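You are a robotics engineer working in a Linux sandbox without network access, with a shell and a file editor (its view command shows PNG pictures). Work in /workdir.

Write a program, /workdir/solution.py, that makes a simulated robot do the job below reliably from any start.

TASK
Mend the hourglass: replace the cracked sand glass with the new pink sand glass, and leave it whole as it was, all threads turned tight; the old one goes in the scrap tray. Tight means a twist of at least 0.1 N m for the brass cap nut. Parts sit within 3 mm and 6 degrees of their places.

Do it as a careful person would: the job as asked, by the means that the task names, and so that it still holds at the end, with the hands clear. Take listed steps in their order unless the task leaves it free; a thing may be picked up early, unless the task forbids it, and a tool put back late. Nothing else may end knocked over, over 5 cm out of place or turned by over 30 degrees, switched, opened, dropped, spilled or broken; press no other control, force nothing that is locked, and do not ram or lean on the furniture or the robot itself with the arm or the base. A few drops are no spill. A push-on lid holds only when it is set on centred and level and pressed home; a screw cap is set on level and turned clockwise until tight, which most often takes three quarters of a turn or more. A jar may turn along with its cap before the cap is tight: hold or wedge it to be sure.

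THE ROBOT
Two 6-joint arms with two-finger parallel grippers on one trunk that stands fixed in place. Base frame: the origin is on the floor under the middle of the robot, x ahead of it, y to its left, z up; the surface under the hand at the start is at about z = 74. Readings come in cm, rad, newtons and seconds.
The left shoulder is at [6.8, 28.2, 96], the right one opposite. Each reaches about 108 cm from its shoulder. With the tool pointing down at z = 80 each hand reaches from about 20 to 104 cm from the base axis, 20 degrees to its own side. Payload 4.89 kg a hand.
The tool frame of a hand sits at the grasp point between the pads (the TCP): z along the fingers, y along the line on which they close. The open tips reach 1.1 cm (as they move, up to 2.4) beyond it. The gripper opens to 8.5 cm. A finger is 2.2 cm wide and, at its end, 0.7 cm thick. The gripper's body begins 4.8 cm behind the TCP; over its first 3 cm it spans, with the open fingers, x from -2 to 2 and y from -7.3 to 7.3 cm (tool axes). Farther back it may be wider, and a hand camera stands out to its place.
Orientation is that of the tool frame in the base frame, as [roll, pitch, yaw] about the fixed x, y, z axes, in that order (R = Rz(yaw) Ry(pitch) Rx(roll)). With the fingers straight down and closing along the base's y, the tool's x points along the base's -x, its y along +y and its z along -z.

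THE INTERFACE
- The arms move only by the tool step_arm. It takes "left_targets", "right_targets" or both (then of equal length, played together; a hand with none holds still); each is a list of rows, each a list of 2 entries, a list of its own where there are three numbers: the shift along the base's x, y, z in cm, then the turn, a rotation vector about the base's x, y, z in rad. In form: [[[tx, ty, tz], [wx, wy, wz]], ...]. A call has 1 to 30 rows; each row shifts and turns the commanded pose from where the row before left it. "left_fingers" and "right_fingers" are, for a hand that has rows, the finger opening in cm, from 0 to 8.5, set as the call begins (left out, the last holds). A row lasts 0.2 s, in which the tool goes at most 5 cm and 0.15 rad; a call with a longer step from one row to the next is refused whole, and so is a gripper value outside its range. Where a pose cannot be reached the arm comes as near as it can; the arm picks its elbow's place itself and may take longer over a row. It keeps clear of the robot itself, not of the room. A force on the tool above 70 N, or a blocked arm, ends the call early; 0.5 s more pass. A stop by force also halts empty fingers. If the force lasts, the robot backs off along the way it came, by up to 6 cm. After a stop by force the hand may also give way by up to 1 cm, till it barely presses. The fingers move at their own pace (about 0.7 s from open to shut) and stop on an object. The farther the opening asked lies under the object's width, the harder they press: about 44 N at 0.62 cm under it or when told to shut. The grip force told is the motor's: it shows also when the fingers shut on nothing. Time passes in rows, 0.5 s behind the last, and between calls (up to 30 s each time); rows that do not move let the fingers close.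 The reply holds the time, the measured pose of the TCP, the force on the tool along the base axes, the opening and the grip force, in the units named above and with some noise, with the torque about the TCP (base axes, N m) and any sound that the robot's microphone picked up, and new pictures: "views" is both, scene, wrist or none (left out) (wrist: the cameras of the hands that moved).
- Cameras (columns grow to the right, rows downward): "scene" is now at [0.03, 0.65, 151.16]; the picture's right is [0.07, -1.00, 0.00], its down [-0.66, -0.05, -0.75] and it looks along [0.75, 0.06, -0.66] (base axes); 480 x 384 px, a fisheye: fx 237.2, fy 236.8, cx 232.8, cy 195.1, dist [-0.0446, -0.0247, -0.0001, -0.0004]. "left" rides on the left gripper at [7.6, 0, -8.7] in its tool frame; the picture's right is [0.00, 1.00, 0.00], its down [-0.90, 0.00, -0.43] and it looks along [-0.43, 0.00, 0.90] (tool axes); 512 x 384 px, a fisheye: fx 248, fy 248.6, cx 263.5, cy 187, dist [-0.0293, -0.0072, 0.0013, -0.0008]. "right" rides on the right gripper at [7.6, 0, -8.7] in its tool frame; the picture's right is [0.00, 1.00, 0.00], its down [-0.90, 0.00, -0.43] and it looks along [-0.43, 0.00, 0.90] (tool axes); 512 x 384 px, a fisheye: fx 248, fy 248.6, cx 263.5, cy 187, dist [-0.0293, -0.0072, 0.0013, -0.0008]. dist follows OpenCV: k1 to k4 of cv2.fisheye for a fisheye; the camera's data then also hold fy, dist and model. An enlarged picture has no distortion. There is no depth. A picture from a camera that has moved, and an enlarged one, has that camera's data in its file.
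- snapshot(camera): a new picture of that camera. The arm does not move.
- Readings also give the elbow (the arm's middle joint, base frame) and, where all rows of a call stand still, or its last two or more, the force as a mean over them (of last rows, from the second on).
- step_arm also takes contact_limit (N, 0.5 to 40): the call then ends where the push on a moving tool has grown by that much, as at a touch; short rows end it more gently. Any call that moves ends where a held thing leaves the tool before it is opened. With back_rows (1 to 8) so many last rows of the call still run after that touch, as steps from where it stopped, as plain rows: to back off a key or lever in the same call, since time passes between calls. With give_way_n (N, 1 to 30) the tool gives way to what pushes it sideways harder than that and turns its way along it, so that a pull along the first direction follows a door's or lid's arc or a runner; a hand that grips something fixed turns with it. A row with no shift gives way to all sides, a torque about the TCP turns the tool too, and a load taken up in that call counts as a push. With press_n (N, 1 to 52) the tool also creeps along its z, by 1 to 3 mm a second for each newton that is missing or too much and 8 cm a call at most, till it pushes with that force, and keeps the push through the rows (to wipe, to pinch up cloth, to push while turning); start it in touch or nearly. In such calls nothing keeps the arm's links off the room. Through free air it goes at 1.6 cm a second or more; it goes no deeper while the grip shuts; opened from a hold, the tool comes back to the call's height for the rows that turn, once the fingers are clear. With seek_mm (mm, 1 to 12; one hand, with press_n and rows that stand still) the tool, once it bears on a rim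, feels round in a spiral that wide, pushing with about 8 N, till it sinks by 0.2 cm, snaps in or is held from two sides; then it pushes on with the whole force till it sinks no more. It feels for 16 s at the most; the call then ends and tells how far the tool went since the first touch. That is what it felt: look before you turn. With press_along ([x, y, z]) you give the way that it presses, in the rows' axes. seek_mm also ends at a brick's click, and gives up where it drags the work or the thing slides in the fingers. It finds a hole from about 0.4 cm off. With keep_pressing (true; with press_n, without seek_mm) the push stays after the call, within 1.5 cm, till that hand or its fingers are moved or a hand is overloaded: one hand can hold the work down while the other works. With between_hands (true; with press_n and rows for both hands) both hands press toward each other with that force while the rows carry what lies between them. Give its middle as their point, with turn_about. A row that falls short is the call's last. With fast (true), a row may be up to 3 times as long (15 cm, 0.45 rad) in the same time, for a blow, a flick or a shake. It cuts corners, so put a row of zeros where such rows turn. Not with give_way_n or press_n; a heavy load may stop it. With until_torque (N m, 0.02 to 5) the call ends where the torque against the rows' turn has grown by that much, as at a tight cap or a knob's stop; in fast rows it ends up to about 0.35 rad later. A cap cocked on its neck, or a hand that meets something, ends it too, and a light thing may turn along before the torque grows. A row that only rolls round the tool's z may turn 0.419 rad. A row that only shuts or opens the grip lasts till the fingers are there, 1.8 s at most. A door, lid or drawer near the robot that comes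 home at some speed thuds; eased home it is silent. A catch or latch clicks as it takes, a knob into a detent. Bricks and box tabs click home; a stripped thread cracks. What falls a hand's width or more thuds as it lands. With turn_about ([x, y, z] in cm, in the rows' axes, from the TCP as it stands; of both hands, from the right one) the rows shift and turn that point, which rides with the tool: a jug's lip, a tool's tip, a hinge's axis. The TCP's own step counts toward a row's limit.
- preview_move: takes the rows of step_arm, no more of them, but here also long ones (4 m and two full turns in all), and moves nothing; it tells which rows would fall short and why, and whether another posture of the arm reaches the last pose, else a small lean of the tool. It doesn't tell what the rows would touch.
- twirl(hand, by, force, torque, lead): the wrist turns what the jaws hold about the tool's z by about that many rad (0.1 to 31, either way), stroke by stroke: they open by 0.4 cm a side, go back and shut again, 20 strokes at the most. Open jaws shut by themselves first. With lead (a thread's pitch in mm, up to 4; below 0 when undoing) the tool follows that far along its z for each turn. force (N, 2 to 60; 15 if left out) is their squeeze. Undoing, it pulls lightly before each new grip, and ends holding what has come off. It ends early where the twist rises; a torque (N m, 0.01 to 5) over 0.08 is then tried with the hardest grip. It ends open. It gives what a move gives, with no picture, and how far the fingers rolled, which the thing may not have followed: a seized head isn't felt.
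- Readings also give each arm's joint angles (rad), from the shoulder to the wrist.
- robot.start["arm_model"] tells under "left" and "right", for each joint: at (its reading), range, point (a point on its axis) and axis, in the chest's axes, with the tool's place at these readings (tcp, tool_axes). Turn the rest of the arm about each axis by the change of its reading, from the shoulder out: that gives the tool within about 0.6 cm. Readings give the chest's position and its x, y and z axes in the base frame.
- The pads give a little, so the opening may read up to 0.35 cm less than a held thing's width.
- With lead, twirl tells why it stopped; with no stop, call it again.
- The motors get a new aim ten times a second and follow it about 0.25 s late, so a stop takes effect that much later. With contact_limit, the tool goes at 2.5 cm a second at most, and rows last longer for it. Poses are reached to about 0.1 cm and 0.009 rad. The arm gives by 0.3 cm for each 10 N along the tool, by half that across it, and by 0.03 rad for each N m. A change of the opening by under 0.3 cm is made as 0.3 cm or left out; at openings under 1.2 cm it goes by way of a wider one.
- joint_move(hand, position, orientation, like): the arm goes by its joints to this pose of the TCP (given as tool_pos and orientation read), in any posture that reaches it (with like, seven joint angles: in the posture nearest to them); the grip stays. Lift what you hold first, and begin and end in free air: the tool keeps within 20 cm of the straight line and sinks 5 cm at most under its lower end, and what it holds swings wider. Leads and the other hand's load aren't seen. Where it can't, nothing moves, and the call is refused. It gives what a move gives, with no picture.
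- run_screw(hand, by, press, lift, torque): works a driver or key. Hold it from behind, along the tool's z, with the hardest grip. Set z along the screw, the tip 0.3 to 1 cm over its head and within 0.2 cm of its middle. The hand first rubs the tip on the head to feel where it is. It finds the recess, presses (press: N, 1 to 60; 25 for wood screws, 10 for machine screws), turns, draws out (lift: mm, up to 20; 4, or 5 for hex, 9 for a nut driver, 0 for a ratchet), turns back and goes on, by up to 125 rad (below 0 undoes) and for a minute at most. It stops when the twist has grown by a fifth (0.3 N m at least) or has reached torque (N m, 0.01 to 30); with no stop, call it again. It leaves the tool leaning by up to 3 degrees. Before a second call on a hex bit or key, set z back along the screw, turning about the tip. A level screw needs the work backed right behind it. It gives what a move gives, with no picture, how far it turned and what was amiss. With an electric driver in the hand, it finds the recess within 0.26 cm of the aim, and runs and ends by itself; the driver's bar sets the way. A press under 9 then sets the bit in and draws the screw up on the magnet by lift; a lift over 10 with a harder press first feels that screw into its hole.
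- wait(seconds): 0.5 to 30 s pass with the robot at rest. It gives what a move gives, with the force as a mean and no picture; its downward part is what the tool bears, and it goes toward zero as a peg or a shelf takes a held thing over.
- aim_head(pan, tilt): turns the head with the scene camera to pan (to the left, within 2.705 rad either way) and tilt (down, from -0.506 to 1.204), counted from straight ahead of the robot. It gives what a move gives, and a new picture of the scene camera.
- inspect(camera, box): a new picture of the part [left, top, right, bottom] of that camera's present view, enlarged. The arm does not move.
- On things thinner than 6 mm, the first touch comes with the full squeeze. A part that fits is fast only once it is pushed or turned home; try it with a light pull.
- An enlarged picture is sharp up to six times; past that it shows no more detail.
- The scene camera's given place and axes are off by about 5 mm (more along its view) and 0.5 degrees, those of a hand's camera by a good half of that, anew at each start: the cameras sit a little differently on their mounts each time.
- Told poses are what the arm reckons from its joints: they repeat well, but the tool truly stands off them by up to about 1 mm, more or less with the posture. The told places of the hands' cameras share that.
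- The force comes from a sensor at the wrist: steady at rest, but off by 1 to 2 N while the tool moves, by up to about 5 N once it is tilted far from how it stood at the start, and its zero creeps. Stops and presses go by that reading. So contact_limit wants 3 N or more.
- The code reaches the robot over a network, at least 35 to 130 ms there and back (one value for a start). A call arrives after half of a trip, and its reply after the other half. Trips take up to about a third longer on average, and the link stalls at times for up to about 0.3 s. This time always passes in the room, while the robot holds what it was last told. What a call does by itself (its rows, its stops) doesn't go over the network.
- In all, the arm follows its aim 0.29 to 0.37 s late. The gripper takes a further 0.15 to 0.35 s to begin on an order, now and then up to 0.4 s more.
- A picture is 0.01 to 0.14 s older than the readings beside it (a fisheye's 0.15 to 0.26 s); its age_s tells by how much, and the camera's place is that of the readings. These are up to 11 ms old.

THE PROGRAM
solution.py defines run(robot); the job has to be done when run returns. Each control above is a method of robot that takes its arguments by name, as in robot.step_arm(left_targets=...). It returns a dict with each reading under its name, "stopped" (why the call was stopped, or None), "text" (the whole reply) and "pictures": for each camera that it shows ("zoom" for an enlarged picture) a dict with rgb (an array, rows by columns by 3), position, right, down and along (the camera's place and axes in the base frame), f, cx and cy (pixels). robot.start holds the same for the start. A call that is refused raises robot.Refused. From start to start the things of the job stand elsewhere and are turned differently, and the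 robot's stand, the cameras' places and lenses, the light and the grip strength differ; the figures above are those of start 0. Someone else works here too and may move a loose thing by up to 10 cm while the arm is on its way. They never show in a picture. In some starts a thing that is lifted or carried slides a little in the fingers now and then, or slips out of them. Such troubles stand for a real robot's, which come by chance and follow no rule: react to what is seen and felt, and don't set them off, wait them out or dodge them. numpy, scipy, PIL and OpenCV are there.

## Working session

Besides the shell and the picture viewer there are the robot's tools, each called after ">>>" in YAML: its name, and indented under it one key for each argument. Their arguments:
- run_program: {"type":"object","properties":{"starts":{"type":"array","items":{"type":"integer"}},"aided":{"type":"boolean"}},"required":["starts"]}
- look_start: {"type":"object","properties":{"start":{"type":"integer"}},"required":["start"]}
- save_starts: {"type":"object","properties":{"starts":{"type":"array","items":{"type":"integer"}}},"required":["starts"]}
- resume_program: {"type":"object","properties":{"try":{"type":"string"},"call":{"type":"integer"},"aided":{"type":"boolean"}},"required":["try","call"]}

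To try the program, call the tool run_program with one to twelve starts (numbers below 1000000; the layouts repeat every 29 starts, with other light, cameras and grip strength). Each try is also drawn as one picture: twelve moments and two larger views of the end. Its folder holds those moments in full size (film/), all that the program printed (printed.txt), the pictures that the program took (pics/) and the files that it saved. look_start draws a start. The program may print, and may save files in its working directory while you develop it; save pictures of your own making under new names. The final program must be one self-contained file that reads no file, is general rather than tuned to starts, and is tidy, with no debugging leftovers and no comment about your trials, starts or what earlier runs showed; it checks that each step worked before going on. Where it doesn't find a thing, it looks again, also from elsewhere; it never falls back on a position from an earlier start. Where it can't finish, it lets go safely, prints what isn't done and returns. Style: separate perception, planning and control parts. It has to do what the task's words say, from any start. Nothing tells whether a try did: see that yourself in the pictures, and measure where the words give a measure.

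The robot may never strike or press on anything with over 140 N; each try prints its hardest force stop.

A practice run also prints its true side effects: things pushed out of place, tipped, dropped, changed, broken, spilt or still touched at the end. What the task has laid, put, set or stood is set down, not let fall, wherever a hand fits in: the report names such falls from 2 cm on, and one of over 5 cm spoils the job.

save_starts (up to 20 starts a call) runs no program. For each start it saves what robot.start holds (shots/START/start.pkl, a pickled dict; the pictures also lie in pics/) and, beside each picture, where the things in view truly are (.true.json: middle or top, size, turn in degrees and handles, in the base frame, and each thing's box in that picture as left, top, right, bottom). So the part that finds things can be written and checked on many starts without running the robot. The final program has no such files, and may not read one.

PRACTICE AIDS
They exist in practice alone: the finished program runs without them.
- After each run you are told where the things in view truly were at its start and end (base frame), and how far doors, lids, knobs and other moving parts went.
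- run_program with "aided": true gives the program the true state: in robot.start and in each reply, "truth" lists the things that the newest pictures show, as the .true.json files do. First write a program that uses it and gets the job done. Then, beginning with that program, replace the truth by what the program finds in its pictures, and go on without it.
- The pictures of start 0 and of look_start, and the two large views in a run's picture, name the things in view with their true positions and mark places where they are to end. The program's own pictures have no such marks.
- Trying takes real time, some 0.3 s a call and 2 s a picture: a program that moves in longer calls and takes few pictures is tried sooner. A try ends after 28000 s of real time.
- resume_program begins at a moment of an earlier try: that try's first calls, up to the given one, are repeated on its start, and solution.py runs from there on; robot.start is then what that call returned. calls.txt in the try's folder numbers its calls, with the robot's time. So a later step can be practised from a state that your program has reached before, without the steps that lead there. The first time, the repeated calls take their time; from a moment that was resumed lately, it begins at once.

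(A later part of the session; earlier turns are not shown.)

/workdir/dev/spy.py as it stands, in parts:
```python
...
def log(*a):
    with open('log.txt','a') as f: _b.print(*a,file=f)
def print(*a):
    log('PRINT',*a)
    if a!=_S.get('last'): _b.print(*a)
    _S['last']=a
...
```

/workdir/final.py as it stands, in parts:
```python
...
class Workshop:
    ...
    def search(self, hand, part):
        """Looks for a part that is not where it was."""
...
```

```bash
cd /workdir && grep -n -E "FIT base|== STEP|PRINT" runs/051_start119/log.txt | sed -n 30,140p | cut -c1-190
```

```text
116:   FIT base [68.66  4.54 74.01] yaw 1.5 tilt 0.0 d=[0.   0.02 0.01] s=0.62 err= w=8.53 base:0.46 knob:0.48 nut0:0.55 nut1:0.64 nut2:0.67 plate:0.78 post2:0.41
117:   FIT base [68.66  4.54 74.01] yaw 1.5 tilt 0.0 d=[ 0.   -0.33  0.01] s=0.62 err= w=8.53 base:0.46 knob:0.50 nut0:0.56 nut1:0.63 nut2:0.66 plate:0.77 post2:0.42
118:   FIT base [68.67  4.56 74.  ] yaw 1.7 tilt 0.1 d=[-0.35  0.13 -0.  ] s=0.52 err= w=8.53 base:0.57 knob:0.47 nut0:0.41 nut1:0.64 nut2:0.39 plate:0.67 post2:0.48
119:   FIT base [68.61  4.51 73.99] yaw 1.5 tilt 0.0 d=[-0.05 -0.01 -0.01] s=0.60 err= w=8.53 base:0.60 knob:0.31 nut0:0.61 nut1:0.58 nut2:0.58 plate:0.81
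120:   FIT base [68.61  4.51 73.99] yaw 1.5 tilt 0.0 d=[ 0.29 -0.01 -0.01] s=0.60 err= w=8.53 base:0.61 knob:0.31 nut0:0.61 nut1:0.57 nut2:0.59 plate:0.81
121:   FIT base [68.6   4.51 73.99] yaw 1.5 tilt 0.0 d=[ 0.12  0.32 -0.01] s=0.58 err= w=8.53 base:0.60 knob:0.31 nut0:0.58 nut1:0.56 nut2:0.59 plate:0.79 post0:0.36
122:   FIT base [68.66  4.52 74.  ] yaw 1.5 tilt 0.0 d=[-0.   -0.01  0.  ] s=0.63 err= w=8.53 base:0.70 knob:0.62 nut0:0.64 nut1:0.59 nut2:0.58 plate:0.69
123:   FIT base [68.4   4.64 73.99] yaw 5.1 tilt 0.0 d=[ 0.09  0.12 -0.01] s=0.25 err= w=8.53 base:0.25 knob:0.17 nut0:0.14 nut1:0.25 nut2:0.55 plate:0.13
124:   FIT base [68.69  4.23 73.98] yaw 5.0 tilt 0.0 d=[-0.05  0.06 -0.02] s=0.27 err= w=8.53 base:0.28 knob:0.15 nut0:0.63 nut1:0.10 nut2:0.18 plate:0.20 post1:0.45
125:   FIT base [68.64  4.52 73.99] yaw 1.5 tilt 0.0 d=[ 0.07  0.   -0.01] s=0.61 err= w=8.53 base:0.51 knob:0.59 nut0:0.65 nut1:0.76 nut2:0.55 plate:0.58 post1:0.44 post2:0.18
126:   FIT base [68.64  4.52 73.99] yaw 1.5 tilt 0.0 d=[-0.29  0.09 -0.01] s=0.61 err= w=8.53 base:0.51 knob:0.59 nut0:0.65 nut1:0.76 nut2:0.55 plate:0.58 post1:0.44 post2:0.18
127:   FIT base [68.64  4.42 73.98] yaw 2.9 tilt 0.0 d=[-0.01  0.26 -0.02] s=0.31 err= w=8.53 base:0.21 knob:0.15 nut0:0.66 nut1:0.21 nut2:0.19 plate:0.35 post1:0.17 post2:0.08
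128:   FIT base [68.64  4.52 74.  ] yaw 1.5 tilt 0.0 d=[ 0.01 -0.    0.  ] s=0.59 err=[-0.1863, -0.1315, 0.1603, -0.0004, 0.0022, 0.001] w=8.53 base:0.46 knob:0.49 nut0:0.59 nut1:0.61 nut2:0
129:   FIT base [68.64  4.52 74.  ] yaw 1.5 tilt 0.0 d=[ 0. -0.  0.] s=0.58 err=[-0.1855, -0.131, 0.16, -0.0003, 0.0022, 0.001] w=8.53 base:0.47 knob:0.49 nut0:0.59 nut1:0.61 nut2:0.57 plate
131:== STEP take nut 1 off 129.8
136:   FIT base [68.63  4.51 74.  ] yaw 1.5 tilt 0.0 d=[-0.02 -0.02 -0.  ] s=0.64 err= w=3.24 knob:0.50 nut0:0.63 nut1:0.63 nut2:0.59 plate:0.79
238:== STEP take nut 2 off 283.9
244:   FIT base [69.21  4.32 73.99] yaw 2.2 tilt 0.0 d=[ 0.07  0.24 -0.01] s=0.30 err= w=3.2 base:0.46 knob:0.72 nut1:0.19 nut2:0.18 plate:0.55 post1:0.15 post2:0.18
245:   FIT base [69.23  4.32 74.01] yaw -2.8 tilt 0.0 d=[0.01 0.07 0.01] s=0.59 err= w=3.2 base:0.50 knob:0.77 nut1:0.71 nut2:0.57 plate:0.56 post1:0.43 post2:0.16
246:   FIT base [69.44  4.17 74.01] yaw -6.3 tilt 0.0 d=[-0.03  0.17  0.01] s=0.36 err= w=3.2 base:0.21 knob:0.38 nut1:0.23 nut2:0.57 plate:0.36 post1:0.20 post2:0.15
247:   FIT base [69.44  4.17 74.01] yaw -6.3 tilt 0.0 d=[-0.12 -0.16  0.01] s=0.36 err= w=3.2 base:0.22 knob:0.37 nut1:0.23 nut2:0.57 plate:0.36 post1:0.21 post2:0.15
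248:   FIT base [69.32  4.3  74.04] yaw -2.9 tilt 0.4 d=[0.1  0.05 0.04] s=0.62 err= w=3.2 base:0.78 knob:0.78 nut1:0.70 nut2:0.56 plate:0.62 post1:0.39 post2:0.15
249:   FIT base [69.31  4.27 74.  ] yaw -6.3 tilt 0.6 d=[-0.16  0.27 -0.  ] s=0.41 err= w=3.2 base:0.75 knob:0.31 nut1:0.22 nut2:0.57 plate:0.38 post1:0.33 post2:0.11
250:   FIT base [69.33  4.3  74.04] yaw -3.6 tilt 0.2 d=[-0.24 -0.04  0.04] s=0.47 err= w=3.2 base:0.79 knob:0.77 nut1:0.27 nut2:0.57 plate:0.47 post1:0.42 post2:0.15
352:== STEP take nut 3 off 420.8
358:   FIT base [69.07  4.37 74.01] yaw -2.2 tilt 0.0 d=[-0.01 -0.03  0.01] s=0.60 err= w=3.17 base:0.50 knob:0.88 nut2:0.67 plate:0.63 post1:0.05 post2:0.43 stud1:0.55
462:== STEP check the right camera 550.6
469:   FIT base [68.47  3.58 73.69] yaw 2.9 tilt 0.0 d=[-0.42  0.22 -0.31] s=0.20 err= w=8.53 base:0.48 knob:0.16 plate:0.20 post2:0.08 stud0:0.20 stud1:0.08 stud2:0.24
470:   FIT base [68.19  3.66 73.58] yaw 11.5 tilt 0.0 d=[ 0.18  0.14 -0.42] s=0.31 err= w=8.53 base:0.37 knob:0.39 plate:0.32 stud0:0.66 stud1:0.06 stud2:0.03
471:   FIT base [68.25  3.41 73.96] yaw 9.2 tilt 0.0 d=[-0.07  0.05 -0.04] s=0.23 err= w=8.53 base:0.17 knob:0.18 plate:0.19 stud0:0.27 stud1:0.58 stud2:0.05
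472:   FIT base [67.97  3.92 73.86] yaw 12.8 tilt 0.0 d=[ 0.05  0.08 -0.14] s=0.21 err= w=8.53 base:0.28 knob:0.10 plate:0.21 stud0:0.11 stud1:0.10 stud2:0.55
473:   FIT base [68.36  3.64 73.26] yaw 10.0 tilt 0.8 d=[ 0.36  0.12 -0.74] s=0.57 err= w=8.53 base:0.34 knob:0.48 plate:0.68 post2:0.74 stud0:0.54 stud1:0.55 stud2:0.57
474:   FIT base [68.47  3.56 73.59] yaw 7.2 tilt 0.9 d=[ 0.14  0.2  -0.41] s=0.27 err= w=8.53 base:0.45 knob:0.25 plate:0.24 stud0:0.23 stud1:0.55 stud2:0.08
475:   FIT base [68.05  3.7  73.77] yaw 13.4 tilt 0.9 d=[ 0.12 -0.14 -0.23] s=0.24 err= w=8.53 base:0.30 knob:0.09 plate:0.25 post2:0.85 stud0:0.09 stud1:0.11 stud2:0.68
476:   FIT base [66.83  4.27 74.43] yaw 10.2 tilt 4.2 d=[ 0.05  0.04 -0.02] s=0.26 err= w=8.53 base:0.17 knob:0.26 plate:0.19 stud0:0.74 stud1:0.16 stud2:0.05
477:   FIT base [68.61  2.18 73.95] yaw 6.9 tilt 5.1 d=[ 0.39  0.08 -0.51] s=0.25 err= w=8.53 base:0.16 knob:0.40 plate:0.09 post2:0.04 stud0:0.19 stud1:0.61 stud2:0.14
478:   FIT base [66.59  3.61 74.39] yaw 12.6 tilt 4.8 d=[ 0.02  0.17 -0.07] s=0.27 err= w=8.53 base:0.05 knob:0.36 plate:0.19 post2:0.13 stud0:0.74 stud1:0.05 stud2:0.18
491:   FIT base [67.72  4.07 73.19] yaw 9.8 tilt 0.0 d=[-0.05  0.   -0.06] s=0.61 err= w=8.53 base:0.40 knob:0.60 plate:0.83 post0:0.08 stud0:0.57 stud1:0.63 stud2:0.37
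492:   FIT base [67.71  4.07 73.19] yaw 9.8 tilt 0.0 d=[ 0.29  0.01 -0.06] s=0.61 err= w=8.53 base:0.41 knob:0.60 plate:0.83 post0:0.08 stud0:0.57 stud1:0.62 stud2:0.37
493:   FIT base [67.72  4.07 73.19] yaw 9.8 tilt 0.0 d=[-0.05  0.35 -0.06] s=0.61 err= w=8.53 base:0.40 knob:0.60 plate:0.83 post0:0.08 stud0:0.57 stud1:0.62 stud2:0.37
494:   FIT base [67.84  3.32 73.2 ] yaw 10.0 tilt 0.0 d=[-0.07 -0.04 -0.06] s=0.52 err= w=8.53 base:0.82 knob:0.19 plate:0.80 stud0:0.50 stud1:0.45 stud2:0.30
495:   FIT base [67.84  3.32 73.2 ] yaw 10.0 tilt 0.0 d=[ 0.02  0.33 -0.06] s=0.52 err= w=8.53 base:0.81 knob:0.19 plate:0.80 stud0:0.51 stud1:0.43 stud2:0.30
496:   FIT base [67.84  3.32 73.2 ] yaw 10.0 tilt 0.0 d=[ 0.3  -0.04 -0.06] s=0.52 err= w=8.53 base:0.82 knob:0.19 plate:0.80 stud0:0.51 stud1:0.43 stud2:0.30
497:   FIT base [68.43  3.8  73.17] yaw 10.1 tilt 0.0 d=[ 0.07  0.08 -0.08] s=0.61 err= w=8.53 base:0.74 knob:0.57 plate:0.69 stud0:0.60 stud1:0.53 stud2:0.51
498:   FIT base [68.43  3.8  73.17] yaw 10.2 tilt 0.0 d=[-0.2  -0.19 -0.08] s=0.61 err= w=8.53 base:0.74 knob:0.57 plate:0.69 stud0:0.60 stud1:0.53 stud2:0.51
499:   FIT base [68.43  3.8  73.17] yaw 10.1 tilt 0.0 d=[ 0.16 -0.27 -0.08] s=0.61 err= w=8.53 base:0.76 knob:0.56 plate:0.68 stud0:0.60 stud1:0.53 stud2:0.53
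500:   FIT base [68.39  3.81 73.17] yaw 9.9 tilt 0.0 d=[ 0.02 -0.01 -0.08] s=0.57 err= w=8.53 base:0.49 knob:0.59 plate:0.66 post1:0.06 post2:0.40 stud0:0.56 stud1:0.55 stud2:0.62
501:   FIT base [68.39  3.81 73.17] yaw 9.9 tilt 0.0 d=[ 0.3   0.26 -0.08] s=0.57 err= w=8.53 base:0.49 knob:0.59 plate:0.66 post1:0.06 post2:0.40 stud0:0.56 stud1:0.55 stud2:0.61
502:   FIT base [68.52  3.95 72.92] yaw 14.2 tilt 0.0 d=[-0.21  0.04 -0.34] s=0.38 err= w=8.53 base:0.66 knob:0.33 plate:0.66 post1:0.30 post2:0.16 stud0:0.10 stud1:0.27 stud2:0.11
503:   FIT base [67.99  3.74 73.26] yaw 9.6 tilt 0.0 d=[ 0.01  0.01 -0.  ] s=0.57 err=[0.134, -0.3557, -0.2406, -0.0006, -0.0008, 0.0055] w=8.53 base:0.58 knob:0.49 plate:0.74 post0:0.14 pos
504:   FIT base [67.99  3.75 73.26] yaw 9.5 tilt 0.1 d=[-0.    0.01 -0.  ] s=0.57 err=[0.1301, -0.3519, -0.2412, -0.0004, -0.0007, 0.0074] w=8.53 base:0.62 knob:0.49 plate:0.74 post0:0.17 po
506:== STEP take the end plate off 598.3
511:   FIT base [68.    3.74 73.25] yaw 9.6 tilt 0.0 d=[ 0.01 -0.01 -0.  ] s=0.60 err= w=8.53 base:0.41 knob:0.59 plate:0.73 post2:0.15 stud0:0.55 stud1:0.57 stud2:0.52
552:PRINT Trouble in 'take the end plate off': the end plate found no footing.
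554:== STEP take the end plate off 672.4
589:PRINT Trouble in 'take the end plate off': the end plate found no footing.
591:== STEP take the end plate off 700.1
626:PRINT Trouble in 'take the end plate off': the end plate found no footing.
628:== STEP take the end plate off 728.6
663:PRINT Trouble in 'take the end plate off': the end plate found no footing.
665:== STEP take the end plate off 756.8
700:PRINT Trouble in 'take the end plate off': the end plate found no footing.
702:== STEP take the end plate off 785.2
737:PRINT Trouble in 'take the end plate off': the end plate found no footing.
739:== STEP take the end plate off 813.4
774:PRINT Trouble in 'take the end plate off': the end plate found no footing.
776:== STEP take the end plate off 841.6
811:PRINT Trouble in 'take the end plate off': the end plate found no footing.
813:== STEP let go safely 869.4
823:PRINT Not done: take the end plate off, put the cracked glass in the tray, put the pink glass in, put the end plate on, screw nut 1 tight, screw nut 2 tight, screw nut 3 tight, put the h
```

```bash
cd /workdir && cat src/d_finding.py
```

```text
# ---------------------------------------------------------------------------
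# Perception: finding the parts
# ---------------------------------------------------------------------------

LOOSE = np.array([0.5, 0.5, 0.5, 0.1, 0.1, 0.15])
MOUNTED, RESTING, HELD, ASTRAY = "mounted", "resting", "held", "astray"
UPRIGHT, LYING, UPSIDE_DOWN = 0.0, np.pi / 2, np.pi       # postures: the tilt of a part's axis
ASKEW = 0.08                                              # a tall part with one side on the edge of the board
PROPPED = (0.5, 1.0, 2.1, 2.6)


def posed(posture, yaw=0.0):
    return turned(UP * yaw) @ turned([0, posture, 0])


@dataclass(eq=False)
class Part:
    """A thing of the job: how it looks, where it belongs in the frame, and where it was last seen."""
    name: str
    shape: list
    state: str
    seat: np.ndarray = None
    postures: tuple = (UPRIGHT,)
    leanings: tuple = PROPPED       # tilts at which it may rest on the edge of, or against, something else
    tint: tuple = None      # colour of a patch on it, the patch's height, its least and greatest area
    pose: Pose = field(default_factory=lambda: Pose(np.zeros(3)))
    misses: list = field(default_factory=list)      # places where it seemed to be, but could not be had
    foiled: list = field(default_factory=list)      # tool axes with which the hand did not get at it

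    def start_afresh(self):
        self.misses, self.foiled = [], []

    @property
    def heights(self):
        ends = [lathe.at[2] + lathe.profile[k, 1] for lathe in self.shape for k in (0, -1)]
        return min(ends), max(ends)

    @property
    def radius(self):
        return max(span(lathe.at) + lathe.profile[:, 0].max() for lathe in self.shape)

    @property
    def round_pieces(self):
        return [lathe for lathe in self.shape if span(lathe.at) == 0]

    @property
    def is_round(self):
        return len(self.round_pieces) == len(self.shape)

    @property
    def posture(self):
        return min(self.postures, key=lambda posture: abs(posture - self.pose.tilt))

    @property
    def centre(self):
        """The point of its axis by which it is looked for and placed."""
        return UP * (self.tint[1] if self.tint else np.mean(self.heights))

    @property
    def place(self):
        return self.pose.out(self.centre)

    def depth(self, axes):
        """How far it reaches under its origin when it is turned like this."""
        down = [span(axes[:, 2]), -axes[2, 2]]
        return max((lathe.profile @ down).max() + lathe.at[2] * down[1] for lathe in self.round_pieces)

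    def resting(self, place, axes):
        """Its pose when it is turned like this and rests at a place."""
        return Pose(at_height(place - axes @ self.centre, place[2] + self.depth(axes)), axes)

    def rest_at(self, pose, levels=None):
        """Takes over a pose, brought into the nearest posture, on the nearest of some levels or on its own."""
        height, self.pose, axis = self.pose.place[2], pose, pose.axes[:, 2]
        axes = aligning(axis, posed(self.posture, bearing(axis))[:, 2]) @ pose.axes
        heights = [height] if levels is None else np.array(levels) + self.depth(axes)
        self.pose = Pose(at_height(pose.place, min(heights, key=lambda z: abs(z - pose.place[2]))), axes)

    def seen_at(self, pose, levels):
        """Takes over a measured pose, brought to rest on one of some levels unless it is clearly propped up."""
        self.rest_at(pose, levels)
        if angle_between(pose.axes[:, 2], self.pose.axes[:, 2]) > 0.035 or pose.place[2] > self.pose.place[2] + 1.0:
            self.pose = pose

    def hull(self, pose):
        """Points round its two ends."""
        return pose.out(np.vstack([circle(UP * z, self.radius) for z in self.heights]))


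def tinted(view, tint):
    """Mask of the pixels of a colour, judged against the white of the table."""
    rgb = cv2.GaussianBlur(view.rgb, (0, 0), 1.0) + 1
    high, low = rgb.max(axis=2), rgb.min(axis=2)
    pale = (high - low < 0.2 * high) & (high > 100) & (high < 252)
    rgb /= np.median(rgb[pale], axis=0) if pale.mean() > 0.02 else 180
    red, green, blue = np.moveaxis(rgb, 2, 0)
    return {"table": (rgb.min(axis=2) > 0.88 * rgb.max(axis=2)) & (green > 0.5),
            "brass": (red > 1.05 * green) & (red < 1.65 * green) & (green > 1.45 * blue) & (red > 0.25),
            "pink": (red > 1.3 * green) & (blue > 1.06 * green) & (red > 1.15 * blue),
            "red": (red > 1.3 * green) & (blue < 1.15 * green) & (blue > 0.8 * green) & (red > 0.4)}[tint]


def ground_plan(view, tint, centre, radius, step):
    """Points of the level plane round a centre, and which of them show a colour."""
    ticks = np.arange(-radius, radius, step)
    points = centre + np.stack([*np.meshgrid(ticks, ticks), np.zeros((len(ticks),) * 2)], axis=-1)
    return points, (view.sample(tinted(view, tint).astype(np.float32), view.project(points)) > 0.5).astype(np.uint8)


def patches(view, tint, centre, radius, step=0.2):
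    """Pose, area and (short, long) sides of each patch of a colour on the level of centre, nearest first."""
    points, mask = ground_plan(view, tint, centre, radius, step)
    mask = cv2.morphologyEx(mask, cv2.MORPH_CLOSE, np.ones((3, 3), np.uint8))
    found = []
    for outline in cv2.findContours(mask, cv2.RETR_EXTERNAL, cv2.CHAIN_APPROX_SIMPLE)[0]:
        middle, sides, angle = cv2.minAreaRect(outline)
        pose = Pose.upright(points[0, 0] + step * np.r_[middle, 0], np.radians(angle + 90 * (sides[0] > sides[1])))
        found.append((pose, cv2.contourArea(cv2.convexHull(outline)) * step ** 2, np.sort(sides) * step))
    return sorted(found, key=lambda patch: span(patch[0].place - centre))


class EdgeMaps:
    """Edges of a view by their direction, spread out so that a coarse grid of poses cannot miss them."""

    def __init__(self, view, spread):
        self.view = view
        angles = np.arange(8) * np.pi / 8
        along_x, along_y = view.slopes
        across = np.array([np.linalg.norm(along_x * np.cos(a) + along_y * np.sin(a), axis=2) for a in angles])
        beliefs = view.belief(0.6 * np.maximum(across - np.roll(across, 4, axis=0), 0))
        beliefs *= across > 0.9 * across.max(axis=0)
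        disc = cv2.getStructuringElement(cv2.MORPH_ELLIPSE, (2 * spread + 1,) * 2)
        self.maps = np.array([cv2.GaussianBlur(cv2.dilate(layer.astype(np.float32), disc), (0, 0), spread / 2)
                              for layer in beliefs])

    def scores(self, shape, pose, shifts):
        trace = Trace(self.view, shape, pose)
        some = slice(None, None, len(trace.points) // 150 + 1)
        normals = trace.normals[some]
        layers = np.round(np.arctan2(normals[:, 1], normals[:, 0]) * 8 / np.pi).astype(int) % 8
        pixels = np.round(self.view.project(pose.out(trace.points[some]) + shifts[:, None])).astype(int)
        inside = np.all((pixels >= 0) & (pixels < self.view.size), axis=-1)
        pixels *= inside[..., None]
        return (self.maps[layers, pixels[..., 1], pixels[..., 0]] * inside).sum(axis=1) / (len(layers) + 15)


edge_maps = lru_cache(maxsize=4)(EdgeMaps)


def scan(view, part, place, radius, turns, count):
    """The likeliest few poses of a part that rests within a radius of a place, turned in one of these ways."""
    scale = view.scale(place + UP * part.heights[1])
    step = max(radius / 50, 2.5 / scale)
    maps = edge_maps(view, int(0.6 * step * scale) + 1)
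    ticks = np.arange(-int(radius / step), int(radius / step) + 1) * step
    shifts = np.array([(x, y, 0) for x in ticks for y in ticks if np.hypot(x, y) <= radius])
    tile = 0.25 * np.linalg.norm(place + UP * part.heights[1] - view.camera().place)
    tiles = np.round(shifts / tile) * tile
    scores = np.zeros((len(shifts), len(turns)))
    for middle in np.unique(tiles, axis=0):
        own = np.all(tiles == middle, axis=1)
        for k, axes in enumerate(turns):
            scores[own, k] = maps.scores(part.round_pieces, part.resting(place + middle, axes), shifts[own] - middle)
    poses = []
    for _ in range(count):
        best, k = np.unravel_index(np.argmax(scores), scores.shape)
        scores[np.linalg.norm(shifts - shifts[best], axis=1) < 4 * step] = 0
        spins = [0.0] if part.is_round else np.radians(np.arange(-60, 60, 3))
        spun = [part.resting(place + shifts[best], turns[k] @ turned(UP * spin)) for spin in spins]
        poses.append(max(spun, key=lambda pose: maps.scores(part.shape, pose, np.zeros((1, 3)))[0]))
    return poses, step


def confirmed(fit, part, score=0.33, share=0.2):
    """Whether a fit shows the part: its outline and, if it is upright, most of what is in sight at its three posts."""
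    at_posts = sorted(found for name, found in fit.support.items() if name[:-1] in ("nut", "stud", "hole")) or [0.0]
    return (fit.score > score and fit.points > 50
            and (part.is_round or fit.pose.tilt > 1.0 or at_posts[len(at_posts) // 2] > share))


def is_sure(fit, part):
    return fit is not None and confirmed(fit, part, 0.45, 0.33)


def best_of(fits, part, score=0.33):
    """The best fit that shows the part, or None. One that rests on few edges counts for less."""
    return max((fit for fit in fits if fit and confirmed(fit, part, score)),
               key=lambda fit: fit.score * min(fit.points / 150, 1.0) ** 0.5, default=None)


def resting(view):
    """How far the fit of a thing that rests on a known level may shift and turn."""
    return np.array([1.0, 1.0, view.doubt, 0.002, 0.002, 0.1])


def track(view, part, score=0.33):
    """The part's fit if it is still about where it was."""
    return best_of([fit_shape([view], part.shape, part.pose, resting(view), 0.35 + view.doubt)], part, score)


def spot(view, part, centre, radius, levels, taken=(), postures=(UPRIGHT,), freedom=None):
    """The best fit of the part on one of these levels within a radius of centre, but outside the taken discs."""
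    freedom = resting(view) if freedom is None else freedom
    fits = []
    for level in levels:
        areas = [(at_height(centre, level), radius, 3)]
        if part.tint and radius > 2.5:
            tint, height, least, most = part.tint
            areas = [(at_height(patch.place, level), 1.5, 1)
                     for patch, area, _ in patches(view, tint, at_height(centre, level + height), radius + 2)
                     if least < area < most and view.shows(patch.place[None]).all()][:6]
        for (place, reach, count), posture in product(areas, postures):
            yaws = [part.pose.yaw] if posture in (UPRIGHT, UPSIDE_DOWN) else np.arange(32) * TURN / 32
            turns = [posed(posture, yaw) @ turned(UP * (part.pose.yaw - yaw)) for yaw in yaws]
            poses, step = scan(view, part, place, reach, turns, count)
            if posture == LYING:
                poses += [pose @ Pose(UP * sum(part.heights), posed(UPSIDE_DOWN)) for pose in poses]
            fits += [fit_shape([view], part.shape, pose, freedom, 1.5 * step + freedom[2]) for pose in poses]
    places = (fit.pose.out(part.centre) for fit in fits)
    return best_of([fit for fit, place in zip(fits, places) if span(place - centre) < radius + 1.0
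                    and all(span(place - middle) > size for middle, size in taken)], part)


def spot_stray(view, scene, part, centre):
    """The best fit of a part that may rest anywhere round a centre, in any posture."""
    taken, frame, fits = scene.taken(part) + [(place, 2.0) for place in part.misses], scene.frame, []
    if part is not frame:
        view.blockers.append(([Lathe("frame", [(frame.radius + 0.6, 0), (frame.radius, PLATE_TOP)])], frame.pose))
        if part in scene.nuts and scene.plate.state == MOUNTED:
            fits.append(spot(view, part, frame.place, frame.radius - 1.0, [scene.plate_level], taken, part.postures))
        taken.append((frame.place, frame.radius))
    fits.append(spot(view, part, centre, 22.0, scene.levels(), taken, part.postures))
    if ASKEW in part.leanings and not is_sure(fits[-1], part):
        fits.append(spot(view, part, centre, 22.0, [scene.table_level], taken, (ASKEW,), LOOSE))
    return best_of(fits, part)


def fit_loose(view, part, pivot):
    """The fit of a part that may have shifted or spun from its pose, or swung about the place and y axis of a pivot."""
    fit = best_of([fit_shape([view], part.shape, part.pose, LOOSE, reach) for reach in (0.25, 0.7)], part)
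    if is_sure(fit, part):
        return fit
    local = pivot.inverse() @ part.pose
    starts = [pivot.nudged(np.r_[-UP * slide, pivot.axes[:, 1] * swing]) @ local
              for slide in (0.0, 0.6, 1.2) for swing in (0.0, -0.07, 0.07, -0.17, 0.17, -0.35, 0.35)]
    if not part.is_round:
        starts += [part.pose @ Pose.upright(np.zeros(3), spin) for spin in np.radians(np.arange(-60, 60, 8))]
    return best_of([fit_shape([view], part.shape, start, LOOSE, 0.5) for start in starts] + [fit], part)


def spot_hanging(view, plate, frame):
    """The fit of the plate if it hangs on a stud by the ring on its underside."""
    hooks = [(frame.out(post + UP * STUD_TOP), posed(1.36, frame.yaw + bearing(post) + side))
             for post in POSTS for side in np.linspace(-1.5, 1.5, 21)]
    return best_of([fit_shape([view], plate.round_pieces, Pose(stud + axes @ [2.05, 0.0, 1.5], axes), LOOSE, 0.8)
                    for stud, axes in hooks], plate)


def nut_height(view, nut, seat):
    """How high a nut is over its seat, or None if it is not on its stud."""
    freedom = np.array([0.04, 0.04, 0.3, 0.01, 0.01, 0.0])
    fit = best_of([fit_shape([view], nut.shape, seat.shifted(UP * raised), freedom, 0.2)
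                   for raised in np.linspace(0, THREAD, 3)], nut)
    return fit and fit.pose.place[2] - seat.place[2]


def stud_offset(view, seat):
    """How far from a nut's seat its bare stud really is, which the plate's loose fit hides. None if it is not seen."""
    freedom = np.array([0.3, 0.3, 0.02, 0.002, 0.002, 0.0])
    fit = max((fit_shape([view], stud_shape(STUD_TOP - PLATE_TOP), seat.shifted(shift), freedom, 0.25)
               for shift in (np.zeros(3), *circle(np.zeros(3), 0.18, 6))), key=lambda fit: fit.score)
    return at_height(fit.pose.place - seat.place, 0.0) if fit.score > 0.3 else None


def spot_tray(view, centre, radius):
    """Pose of the red scrap tray, whose foot is on the level of centre."""
    found = patches(view, "red", centre + UP * (TRAY_RIM - 0.7), radius, 0.3)
    trays = [(np.abs(sides - TRAY_SIZE).max(), pose) for pose, _, sides in found]
    misfit, pose = min(trays, key=lambda tray: tray[0], default=(np.inf, None))
    return Pose(at_height(pose.place, centre[2]), pose.axes) if misfit < 4.0 else None


def bare_table(view, centre, radius):
    """Points on the level of the table, and how far inside (below zero: outside) its bare top each is."""
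    step = 0.5
    points, mask = ground_plan(view, "table", centre, radius, step)
    mask = cv2.morphologyEx(cv2.medianBlur(mask, 3), cv2.MORPH_OPEN, np.ones((9, 9), np.uint8))
    mask[[0, -1]] = mask[:, [0, -1]] = 0
    inside, outside = (cv2.distanceTransform(side, cv2.DIST_L2, 5) for side in (mask, 1 - mask))
    return points.reshape(-1, 3), step * (inside - outside).ravel()


def calibrate(views, part, mount_freedom):
    """Corrects the mount error that these views of a standing part share. Returns whether they then agree."""
    mount_error, level = views[0].mount_error, part.pose.place[2]
    singles = [spot(view, part, part.pose.place, 7 * mount_freedom[0], [level]) for view in views]
    pairs = [(view, fit) for view, fit in zip(views, singles) if fit]
    if len(pairs) < max(2, len(views) - 1):
        return False
    system = np.vstack([np.c_[np.eye(3)[:, :2], -view.camera().axes * mount_freedom[:3]] for view, _ in pairs]
                       + [np.c_[np.zeros((3, 2)), 0.03 * np.eye(3)]])
    seen = np.concatenate([fit.pose.place - UP * level for _, fit in pairs] + [np.zeros(3)])
    solution = np.linalg.lstsq(system, seen, rcond=None)[0]
    before, pose = mount_error.copy(), Pose.upright([*solution[:2], level], pairs[0][1].pose.yaw)
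    mount_error[:3] += solution[2:] * mount_freedom[:3]
    for reach in (0.25, 0.1):
        fit = fit_shape(views, part.shape, pose, np.array([1.0, 1.0, 0.01, 0.002, 0.002, 0.1]), reach, mount_freedom)
        mount_error += fit.mount_change
        pose = fit.pose
    if fit.score < 0.8 * np.mean([single.score for _, single in pairs]):
        mount_error[:] = before
        return False
    part.rest_at(pose)
    return True


class Scene:
    """What is known of the things on the table."""

    def __init__(self, table_level):
        self.table_level = table_level
        self.table = self.tray = None
        any_way = (UPRIGHT, LYING, UPSIDE_DOWN)
        glass = {"seat": UP * GLASS_SEAT, "postures": (UPRIGHT, LYING), "leanings": (ASKEW, *PROPPED)}
        self.frame = Part("hourglass", [], RESTING, leanings=(ASKEW,))
        self.plate = Part("end plate", plate_shape(), MOUNTED, UP * PLATE_TOP, any_way)
        self.nuts = [Part("cap nut", nut_shape(), MOUNTED, post + UP * PLATE_TOP, any_way,
                          tint=("brass", 1.2, 1.0, 12.0)) for post in POSTS]
        self.old_glass = Part("cracked glass", glass_shape(pink=False), MOUNTED, **glass)
        self.new_glass = Part("pink glass", glass_shape(pink=True), RESTING, tint=("pink", 2.5, 5.0, 45.0), **glass)
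        self.note(self.frame, RESTING)

    @property
    def board_level(self):
        return self.table_level + BOARD_THICKNESS

    @property
    def plate_level(self):
        return self.frame.pose.place[2] + PLATE_TOP

    def levels(self, place=None):
        """The levels on which a thing may rest, anywhere or under a point."""
        if place is None:
            return [self.table_level, self.board_level]
        if place[2] > self.plate_level and span(place - self.frame.place) < self.frame.radius:
            return [self.plate_level]
        if self.in_tray(place):
            return [self.board_level + TRAY_FLOOR]
        return [self.table_level] * int(self.room(place) > -2.0) + [self.board_level] * int(self.room(place) < 2.0)

    def room(self, place):
        """How far inside the bare part of the table a place is."""
        points, bare = self.table
        return bare[np.argmin(np.linalg.norm(points - place, axis=1))]

    def set_table_level(self, level):
        shift, self.table_level = UP * (level - self.table_level), level
        self.tray = self.tray.shifted(shift)
        for part in self.loose():
            part.pose = part.pose.shifted(shift)

    def note(self, part, state):
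        part.state = state
        self.frame.shape = frame_shape(self.plate.state == MOUNTED,
                                       [k for k, nut in enumerate(self.nuts) if nut.state == MOUNTED])

    def loose(self, but=None):
        """The parts that rest somewhere by themselves."""
        return [part for part in (self.frame, self.plate, *self.nuts, self.old_glass, self.new_glass)
                if part.state == RESTING and part is not but]

    def taken(self, but):
        """Discs round the other parts, so that they are not mistaken for this one."""
        seats = [self.seat(nut).place for nut in self.nuts if nut.state == MOUNTED and but in self.nuts]
        return [(place, 1.5) for place in seats + [part.place for part in self.loose(but)]]

    def seat(self, part, frame=None):
        return (frame or self.frame.pose) @ Pose(part.seat)

    def in_tray(self, place):
        return np.all(np.abs(self.tray.into(place)[:2]) < TRAY_SIZE / 2 - 1.0)

    def obstacles(self, margin, but=None):
        """Middle, radius and top of upright cylinders that hold the loose parts and the tray's walls."""
        found = []
        for part in self.loose(but):
            hull = part.hull(part.pose)
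            middle, top = hull.mean(axis=0), hull[:, 2].max()
            if part is self.frame and self.plate.state == MOUNTED:
                found += [(part.pose.out(lathe.at), 1.1, top) for lathe in part.shape
                          if lathe.at[2] + lathe.profile[-1, 1] > STUD_TOP]
                top = self.plate_level
            found.append((middle, max(span(point - middle) for point in hull), top))
        behind_wall = TRAY_SIZE / 2 + (0.6 if but and self.in_tray(but.place) else -1.0)
        for way in circle(np.zeros(3), 1.0, 60):
            wall = self.tray.out(way / np.abs(way[:2] / behind_wall).max())
            found.append((wall, 2.0, wall[2] + TRAY_RIM))
        return [(middle, radius + margin, top + 0.4 * margin) for middle, radius, top in found]
```

```bash
cd /workdir && cat > /tmp/me.py <<'E'
import glob,re,numpy as np
rows=[]
for f in sorted(glob.glob('runs/*/log.txt')):
    step=None; last={}
    for l in open(f):
        if l.startswith('== STEP'): step=l[8:].rsplit(' ',1)[0]
        m=re.search(r'FIT base \[([^\]]*)\].*err=\[([^\]]*)\]',l)
        if m and step and ('check the' in step):
            last[step]=([float(x) for x in m.group(1).split()],[float(x) for x in m.group(2).split(',')])
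    for s,(p,e) in last.items():
        rows.append((f.split('/')[1],s[10:15],p[2],*e))
seen={}
for r in rows: seen[(r[0].split('start')[1],r[1])]=r
E=np.array([r[3:] for r in seen.values()]); print(len(E),E.std(0).round(4),abs(E).max(0))
for r in sorted(seen.values(),key=lambda r:-abs(r[5]))[:14]: print(r)
print([ (r[0],r[1],r[2]) for r in rows if abs(r[2]-74)>0.12])
E
python3 /tmp/me.py; cat dev/sc8.py; cat src/c_vision.py
```

```text
48 [0.1774 0.1775 0.38   0.0044 0.0036 0.004 ] [0.3695 0.3976 0.9605 0.0104 0.009  0.0126]
('041_start101', 'left ', 73.99, -0.0818, 0.2318, 0.9605, -0.0035, -0.0027, -0.0043)
('048_start109', 'right', 73.98, -0.3254, -0.3052, 0.9115, -0.0013, -0.001, 0.007)
('048_start112', 'right', 74.0, 0.178, -0.0422, -0.714, -0.0003, 0.0005, 0.0017)
('051_start118', 'right', 74.01, -0.2741, 0.1822, 0.7084, 0.0031, -0.0074, 0.0039)
('051_start126', 'right', 73.95, -0.0335, -0.1718, 0.6838, 0.0022, 0.0055, 0.0016)
('041_start107', 'left ', 74.04, 0.3592, 0.1533, 0.674, 0.0051, 0.0044, 0.0008)
('051_start117', 'left ', 74.13, 0.0186, -0.0963, -0.5986, -0.0054, 0.0032, 0.0003)
('048_start110', 'right', 73.96, -0.0259, -0.2176, -0.5492, 0.003, 0.0014, -0.001)
('021_start7', 'left ', 73.91, -0.1865, -0.1157, 0.4954, 0.0001, 0.0064, 0.0007)
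('051_start126', 'left ', 73.95, -0.3243, 0.2245, -0.4947, -0.0046, 0.0004, 0.0005)
('048_start112', 'left ', 74.0, 0.0558, 0.0145, 0.4767, -0.0039, 0.004, -0.0048)
('048_start109', 'left ', 73.98, 0.0117, -0.2006, 0.4578, 0.0005, -0.0021, 0.0073)
('024_start10', 'left ', 74.01, 0.0982, -0.1603, -0.4522, 0.002, -0.0026, -0.0028)
('048_start108', 'right', 74.03, -0.1531, 0.1326, 0.4249, 0.002, 0.0021, 0.0026)
[('018_start7', 'left ', 74.61), ('051_start117', 'left ', 74.13), ('051_start117', 'right', 74.13), ('051_start119', 'right', 73.26)]
def _drop(j,hand,part,at,v=(0,0,0)):
    j.fetch(hand,part); j.travel(hand,Pose(np.array(at,float),hand.pose.axes))
    try: hand.play([[np.array(v,float),np.zeros(3)]]*4,hand.grip.open+0.6)
    except Trouble as t: log('DROPPED',t)
    j.link.call('wait',seconds=2)
def _lay(j,hand,part,flip=False):
    "upright -> lying (flip: and on to upside down)"
    G=GRIPS[part.name]; g=replace(G.to_stand_up,lean=G.to_stand_up.lean+LYING)
    j.fetch(hand,part); place,yaw=j.turning_place(hand); j.set_down(hand,part.resting(place,np.eye(3)),pointing(yaw,hand.grip.lean))
    j.find(hand,part,lambda p:grasp(g,p,pointing(yaw,g.lean)).shifted(UP*g.stand_off),g.open)
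    j.take(hand,part,g,grasp(g,part.pose,pointing(yaw,g.lean))); hand.rise(1.5); j.check_hold(hand)
    j.set_down(hand,part.resting(place,posed(LYING,yaw)),pointing(yaw,g.lean-LYING)); log('LAID')
    if flip:
        g=G.from_above; ax=pointing(yaw+g.side)
        j.find(hand,part,lambda p:grasp(g,p,ax).shifted(UP*g.stand_off),g.open); ax=pointing(bearing(part.pose.axes[:,2])+g.side)
        j.take(hand,part,g,grasp(g,part.pose,ax)); hand.rise(1.5); j.check_hold(hand)
        j.set_down(hand,part.resting(place,posed(LYING,yaw+np.pi)),turned(UP*(yaw+np.pi-bearing(part.pose.axes[:,2])))@hand.pose.axes)
        g=replace(G.to_lay_down,lean=G.to_lay_down.lean-LYING); ax=pointing(yaw,g.lean)
        j.find(hand,part,lambda p:grasp(g,p,ax).shifted(way_out(ax)*g.stand_off),g.open); ax=pointing(bearing(-part.pose.axes[:,2]),g.lean)
        j.take(hand,part,g,grasp(g,part.pose,ax).shifted(UP*0.6)); hand.rise(1.5); j.check_hold(hand)
        j.set_down(hand,part.resting(place,posed(UPSIDE_DOWN)),pointing(yaw,g.lean+LYING)); log('FLIPPED')
def _forget(j,part):
    part.pose=Pose(part.place+[2,-3,8.]); j.scene.note(part,ASTRAY)
def _recover(j,hand,part,label):
    t=_S['t']; ok=j.attempt(label,j.fetch,hand,part)
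    if ok: j.link.call('inspect',camera=hand.name,box=[200,150,330,280])
    T=[(x['name'][-6:],x['centre'],x.get('tilt')) for x in _S['truth'] if part.name.split()[0] in x['name'] and 'centre' in x and np.linalg.norm(np.array(x['centre'])-hand.pose.place)<12]
    print(label,ok,round(_S['t']-t),T); return ok
def run(robot):
    j=Mending(_Spy(robot)); s=j.scene; steps=j.steps()
    for st in steps[:3]:
        if not j.attempt(*st): print('FAILED',st[0]); return
    def tr(name): return [(x['centre'],x.get('yaw'),x.get('tilt')) for x in _S['truth'] if name in x['name']]
    def edge(a,b):
        return next(a+(b-a)*t for t in np.linspace(0,1,200) if s.room(a+(b-a)*t)<0)
    def drop(h,part,place,up):
        j.fetch(h,part); j.travel(h,setting(h.hold,Pose(at_height(place,s.board_level+up)),pointing(h.outward(place),lean_of(h.pose.axes))))
        try: h.play([STILL]*4,h.grip.open+0.6)
        except Trouble as t: log('DROPPED',t)
        j.link.call('wait',seconds=2); j.link.call('inspect',camera=h.name,box=[200,150,330,280])
    if s.frame.pose.place[1]>4:
        h=j.carrier; e=edge(j.work_place,j.home.place); u=heading(bearing(j.home.place-j.work_place))
        for d in (-4.5,-2.0,-0.3,1.5):
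            drop(h,s.frame,e+d*u,0.9); T=tr('frame'); t=_S['t']; j.free_fingers()
            ok=j.attempt('frame',j.bring_hourglass_near); print(d,T,ok,round(_S['t']-t),tr('frame'))
            if not ok: return
        print(j.attempt('back',j.put_hourglass_back))
    else:
        h=j.left; g=s.new_glass; j.attempt('cal',j.calibrate,h)
        a=at_height(g.place+[-22,8,0],s.table_level); e=edge(a,at_height(g.place,s.table_level)); u=heading(bearing(g.place-a))
        for d in (-1.0,-0.2):
            drop(h,g,e+d*u,1.5); T=tr('pink'); t=_S['t']; j.free_fingers()
            ok=j.attempt('pink',lambda:(j.fetch(h,g),j.mend_hold(h))); print(d,T,ok,round(_S['t']-t))
            if not ok: return
        j.park(h,a); _lay(j,h,g); _forget(j,g); t=_S['t']; T=tr('pink')
        ok=j.attempt('pink',lambda:(j.fetch(h,g),j.mend_hold(h))); print('lying',T,ok,round(_S['t']-t))
    j.attempt('clear',j.clear_hands)


# ---------------------------------------------------------------------------
# Perception: pictures, and fitting shapes to their edges
# ---------------------------------------------------------------------------

SIGHT_STEPS = np.r_[np.arange(0.1, 2.5, 0.15), np.arange(2.5, 22, 0.5)]


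def camera_pose(picture):
    return Pose(np.array(picture["position"], float),
                np.array([picture["right"], picture["down"], picture["along"]], float).T)


class View:
    """An enlarged (pinhole) picture. A view from a hand knows where its fingers are."""

    def __init__(self, picture, mount_error, doubt, tool=None, opening=0.0):
        self.rgb = np.asarray(picture["rgb"])[..., :3].astype(np.float32)
        self.told = camera_pose(picture)
        self.focal, self.centre = picture["f"], np.array([picture["cx"], picture["cy"]])
        self.size = np.array(self.rgb.shape[1::-1])
        self.mount_error, self.tool, self.opening = mount_error, tool, opening
        self.doubt = doubt      # how far off the camera's height may be
        self.blockers = []
        smooth = cv2.GaussianBlur(self.rgb, (0, 0), 0.9)
        self.slopes = [cv2.Sobel(smooth, -1, *order, scale=1 / 8) for order in ((1, 0), (0, 1))]
        self.grain = max(0.5, np.percentile(np.linalg.norm(self.slopes[0], axis=2), 40))

    def camera(self, change=0.0):
        return self.told @ Pose(np.zeros(3)).nudged(self.mount_error + change)

    def project(self, points, change=0.0):
        local = self.camera(change).into(points)
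        return self.centre + self.focal * local[..., :2] / np.maximum(local[..., 2:], 0.1)

    def scale(self, point):
        """Pixels to a cm at this point."""
        return self.focal / self.camera().into(point)[2]

    def shows(self, points, bodies=()):
        """Which points are in the picture and not behind the fingers or the (shape, pose) bodies."""
        pixels = self.project(points)
        free = np.all((pixels > 3) & (pixels < self.size - 4), axis=-1)
        rays = self.camera().place - points
        lengths = np.linalg.norm(rays, axis=1)[:, None]
        path = points[:, None] + (rays / lengths)[:, None] * np.minimum(SIGHT_STEPS, lengths)[..., None]
        for shape, pose in [*bodies, *self.blockers]:
            local = pose.into(path)
            for lathe in shape:
                if lathe.opaque:
                    free &= ~lathe.holds(local).any(axis=1)
        if self.tool is not None:
            x, y, z = np.moveaxis(self.tool.into(path), -1, 0)
            x, y = np.abs(x), np.abs(y) - self.opening / 2
            tips = (x < 1.25) & (y > -0.12) & (y < 1.6) & (z < 2.5 - 0.1 * max(0, self.opening - 3))
            links = (x < 2.1) & (y > -0.12) & (y < 0.8 - z * 1.2) & (z < 0)
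            palm = (x < 2.1) & (y < 4) & (z < -4.6)
            free &= ~(tips | links | palm).any(axis=1)
        return free

    @staticmethod
    def sample(image, pixels):
        grid = np.asarray(pixels, np.float32)
        flat = grid.reshape(len(grid), -1, 2)
        values = cv2.remap(image, flat, None, cv2.INTER_LINEAR, borderMode=cv2.BORDER_CONSTANT)
        return values.reshape(grid.shape[:-1] + image.shape[2:])

    def contrast(self, pixels, normals):
        """How clearly an edge runs through these pixels across these normals."""
        along_x, along_y = (self.sample(slope, pixels) for slope in self.slopes)
        across = np.linalg.norm(along_x * normals[..., :1] + along_y * normals[..., 1:], axis=-1)
        lengthwise = np.linalg.norm(along_y * normals[..., :1] - along_x * normals[..., 1:], axis=-1)
        return np.maximum(across - lengthwise, 0)

    def belief(self, contrast):
        return contrast ** 2 / (contrast ** 2 + (2.0 + 3 * self.grain) ** 2)


class Trace:
    """The edges that a shape at a pose should show in a view."""

    def __init__(self, view, shape, pose):
        self.view = view
        found = [lathe.edges(pose.into(view.camera().place)) for lathe in shape]
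        points, tangents = (np.vstack(column) for column in zip(*found))
        names = np.concatenate([[lathe.name] * len(edge[0]) for lathe, edge in zip(shape, found)])
        shown = view.shows(pose.out(points), [(shape, pose)])
        self.points, self.names = points[shown], names[shown]
        self.pixels = view.project(pose.out(self.points))
        ahead = view.project(pose.out(self.points + 0.01 * tangents[shown])) - self.pixels
        self.normals = ahead[:, ::-1] * [1, -1] / np.maximum(np.linalg.norm(ahead, axis=1), 1e-9)[:, None]

    def probe(self, reach):
        """Finds the picture's edges within this many pixels across each expected one."""
        steps = np.arange(-reach - 1, reach + 1.1, 0.5)
        normals = self.normals[:, None]
        contrast = self.view.contrast(self.pixels[:, None] + normals * steps[:, None], normals)
        before, here, after = contrast[:, :-2], contrast[:, 1:-1], contrast[:, 2:]
        peak = (here > before) & (here >= after)
        self.offsets = steps[1:-1] + 0.25 * peak * (after - before) / np.maximum(2 * here - before - after, 1e-6)
        self.beliefs = peak * self.view.belief(here)
        self.strengths = peak * np.sqrt(here)

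    def across(self, pose, change=0.0):
        return np.sum((self.view.project(pose.out(self.points), change) - self.pixels) * self.normals, axis=1)

    def match(self, across, slack):
        """Distance to the likeliest edge of each point, and the weight that it deserves."""
        gaps = self.offsets - across[:, None]
        nearness = 1 / (1 + (gaps / slack) ** 2) ** 2
        best = np.arange(len(gaps)), np.argmax(self.strengths * nearness, axis=1)
        return gaps[best], (self.beliefs * nearness)[best]


@dataclass
class Fit:
    pose: Pose
    support: dict       # for each piece of the shape: the share of its edges that was found
    score: float
    points: int         # how many points of its edges were in sight
    mount_change: np.ndarray


def fit_shape(views, shape, pose, freedom, reach=0.3, mount_freedom=np.zeros(6)):
    """Refines a pose, and on request the camera's mount, until the shape lies on the views' edges.

    freedom tells how far each of the three shifts and three turns may plausibly go.
    """
    freedom = np.r_[freedom, mount_freedom]
    free = np.flatnonzero(freedom)
    state, traces, weights = np.zeros(12), [], []
    widest = max(3.0, reach * views[0].scale(pose.place))
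    for slack in np.geomspace(widest * 0.7, 1.2, 4):
        current = pose.nudged(state[:6])
        traces = [trace for trace in (Trace(view, shape, current) for view in views) if len(trace.points)]
        if not traces:
            return Fit(pose, {}, 0.0, 0, np.zeros(6))

        def across(state):
            return [trace.across(pose.nudged(state[:6]), state[6:]) for trace in traces]

        for trace, offset in zip(traces, across(state)):
            trace.probe(int(2.5 * slack + np.abs(offset).max()))
        here = np.concatenate(across(state))
        slopes = np.array([np.concatenate(across(state + 1e-3 * freedom * np.eye(12)[k])) - here
                           for k in free]).T / 1e-3
        for _ in range(8):
            gaps, weights = (np.concatenate(column) for column in zip(
                *(trace.match(offset, slack) for trace, offset in zip(traces, across(state)))))
            weighted = slopes.T * weights / (3 * slack) ** 2
            step = np.linalg.solve(weighted @ slopes + np.eye(len(free)),
                                   weighted @ gaps - state[free] / freedom[free])
            state[free] += step * freedom[free]
    names = np.concatenate([trace.names for trace in traces])
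    support = {name: weights[names == name].mean() for name in set(names)}
    return Fit(pose.nudged(state[:6]), support, weights.mean(), len(weights), state[6:])
```

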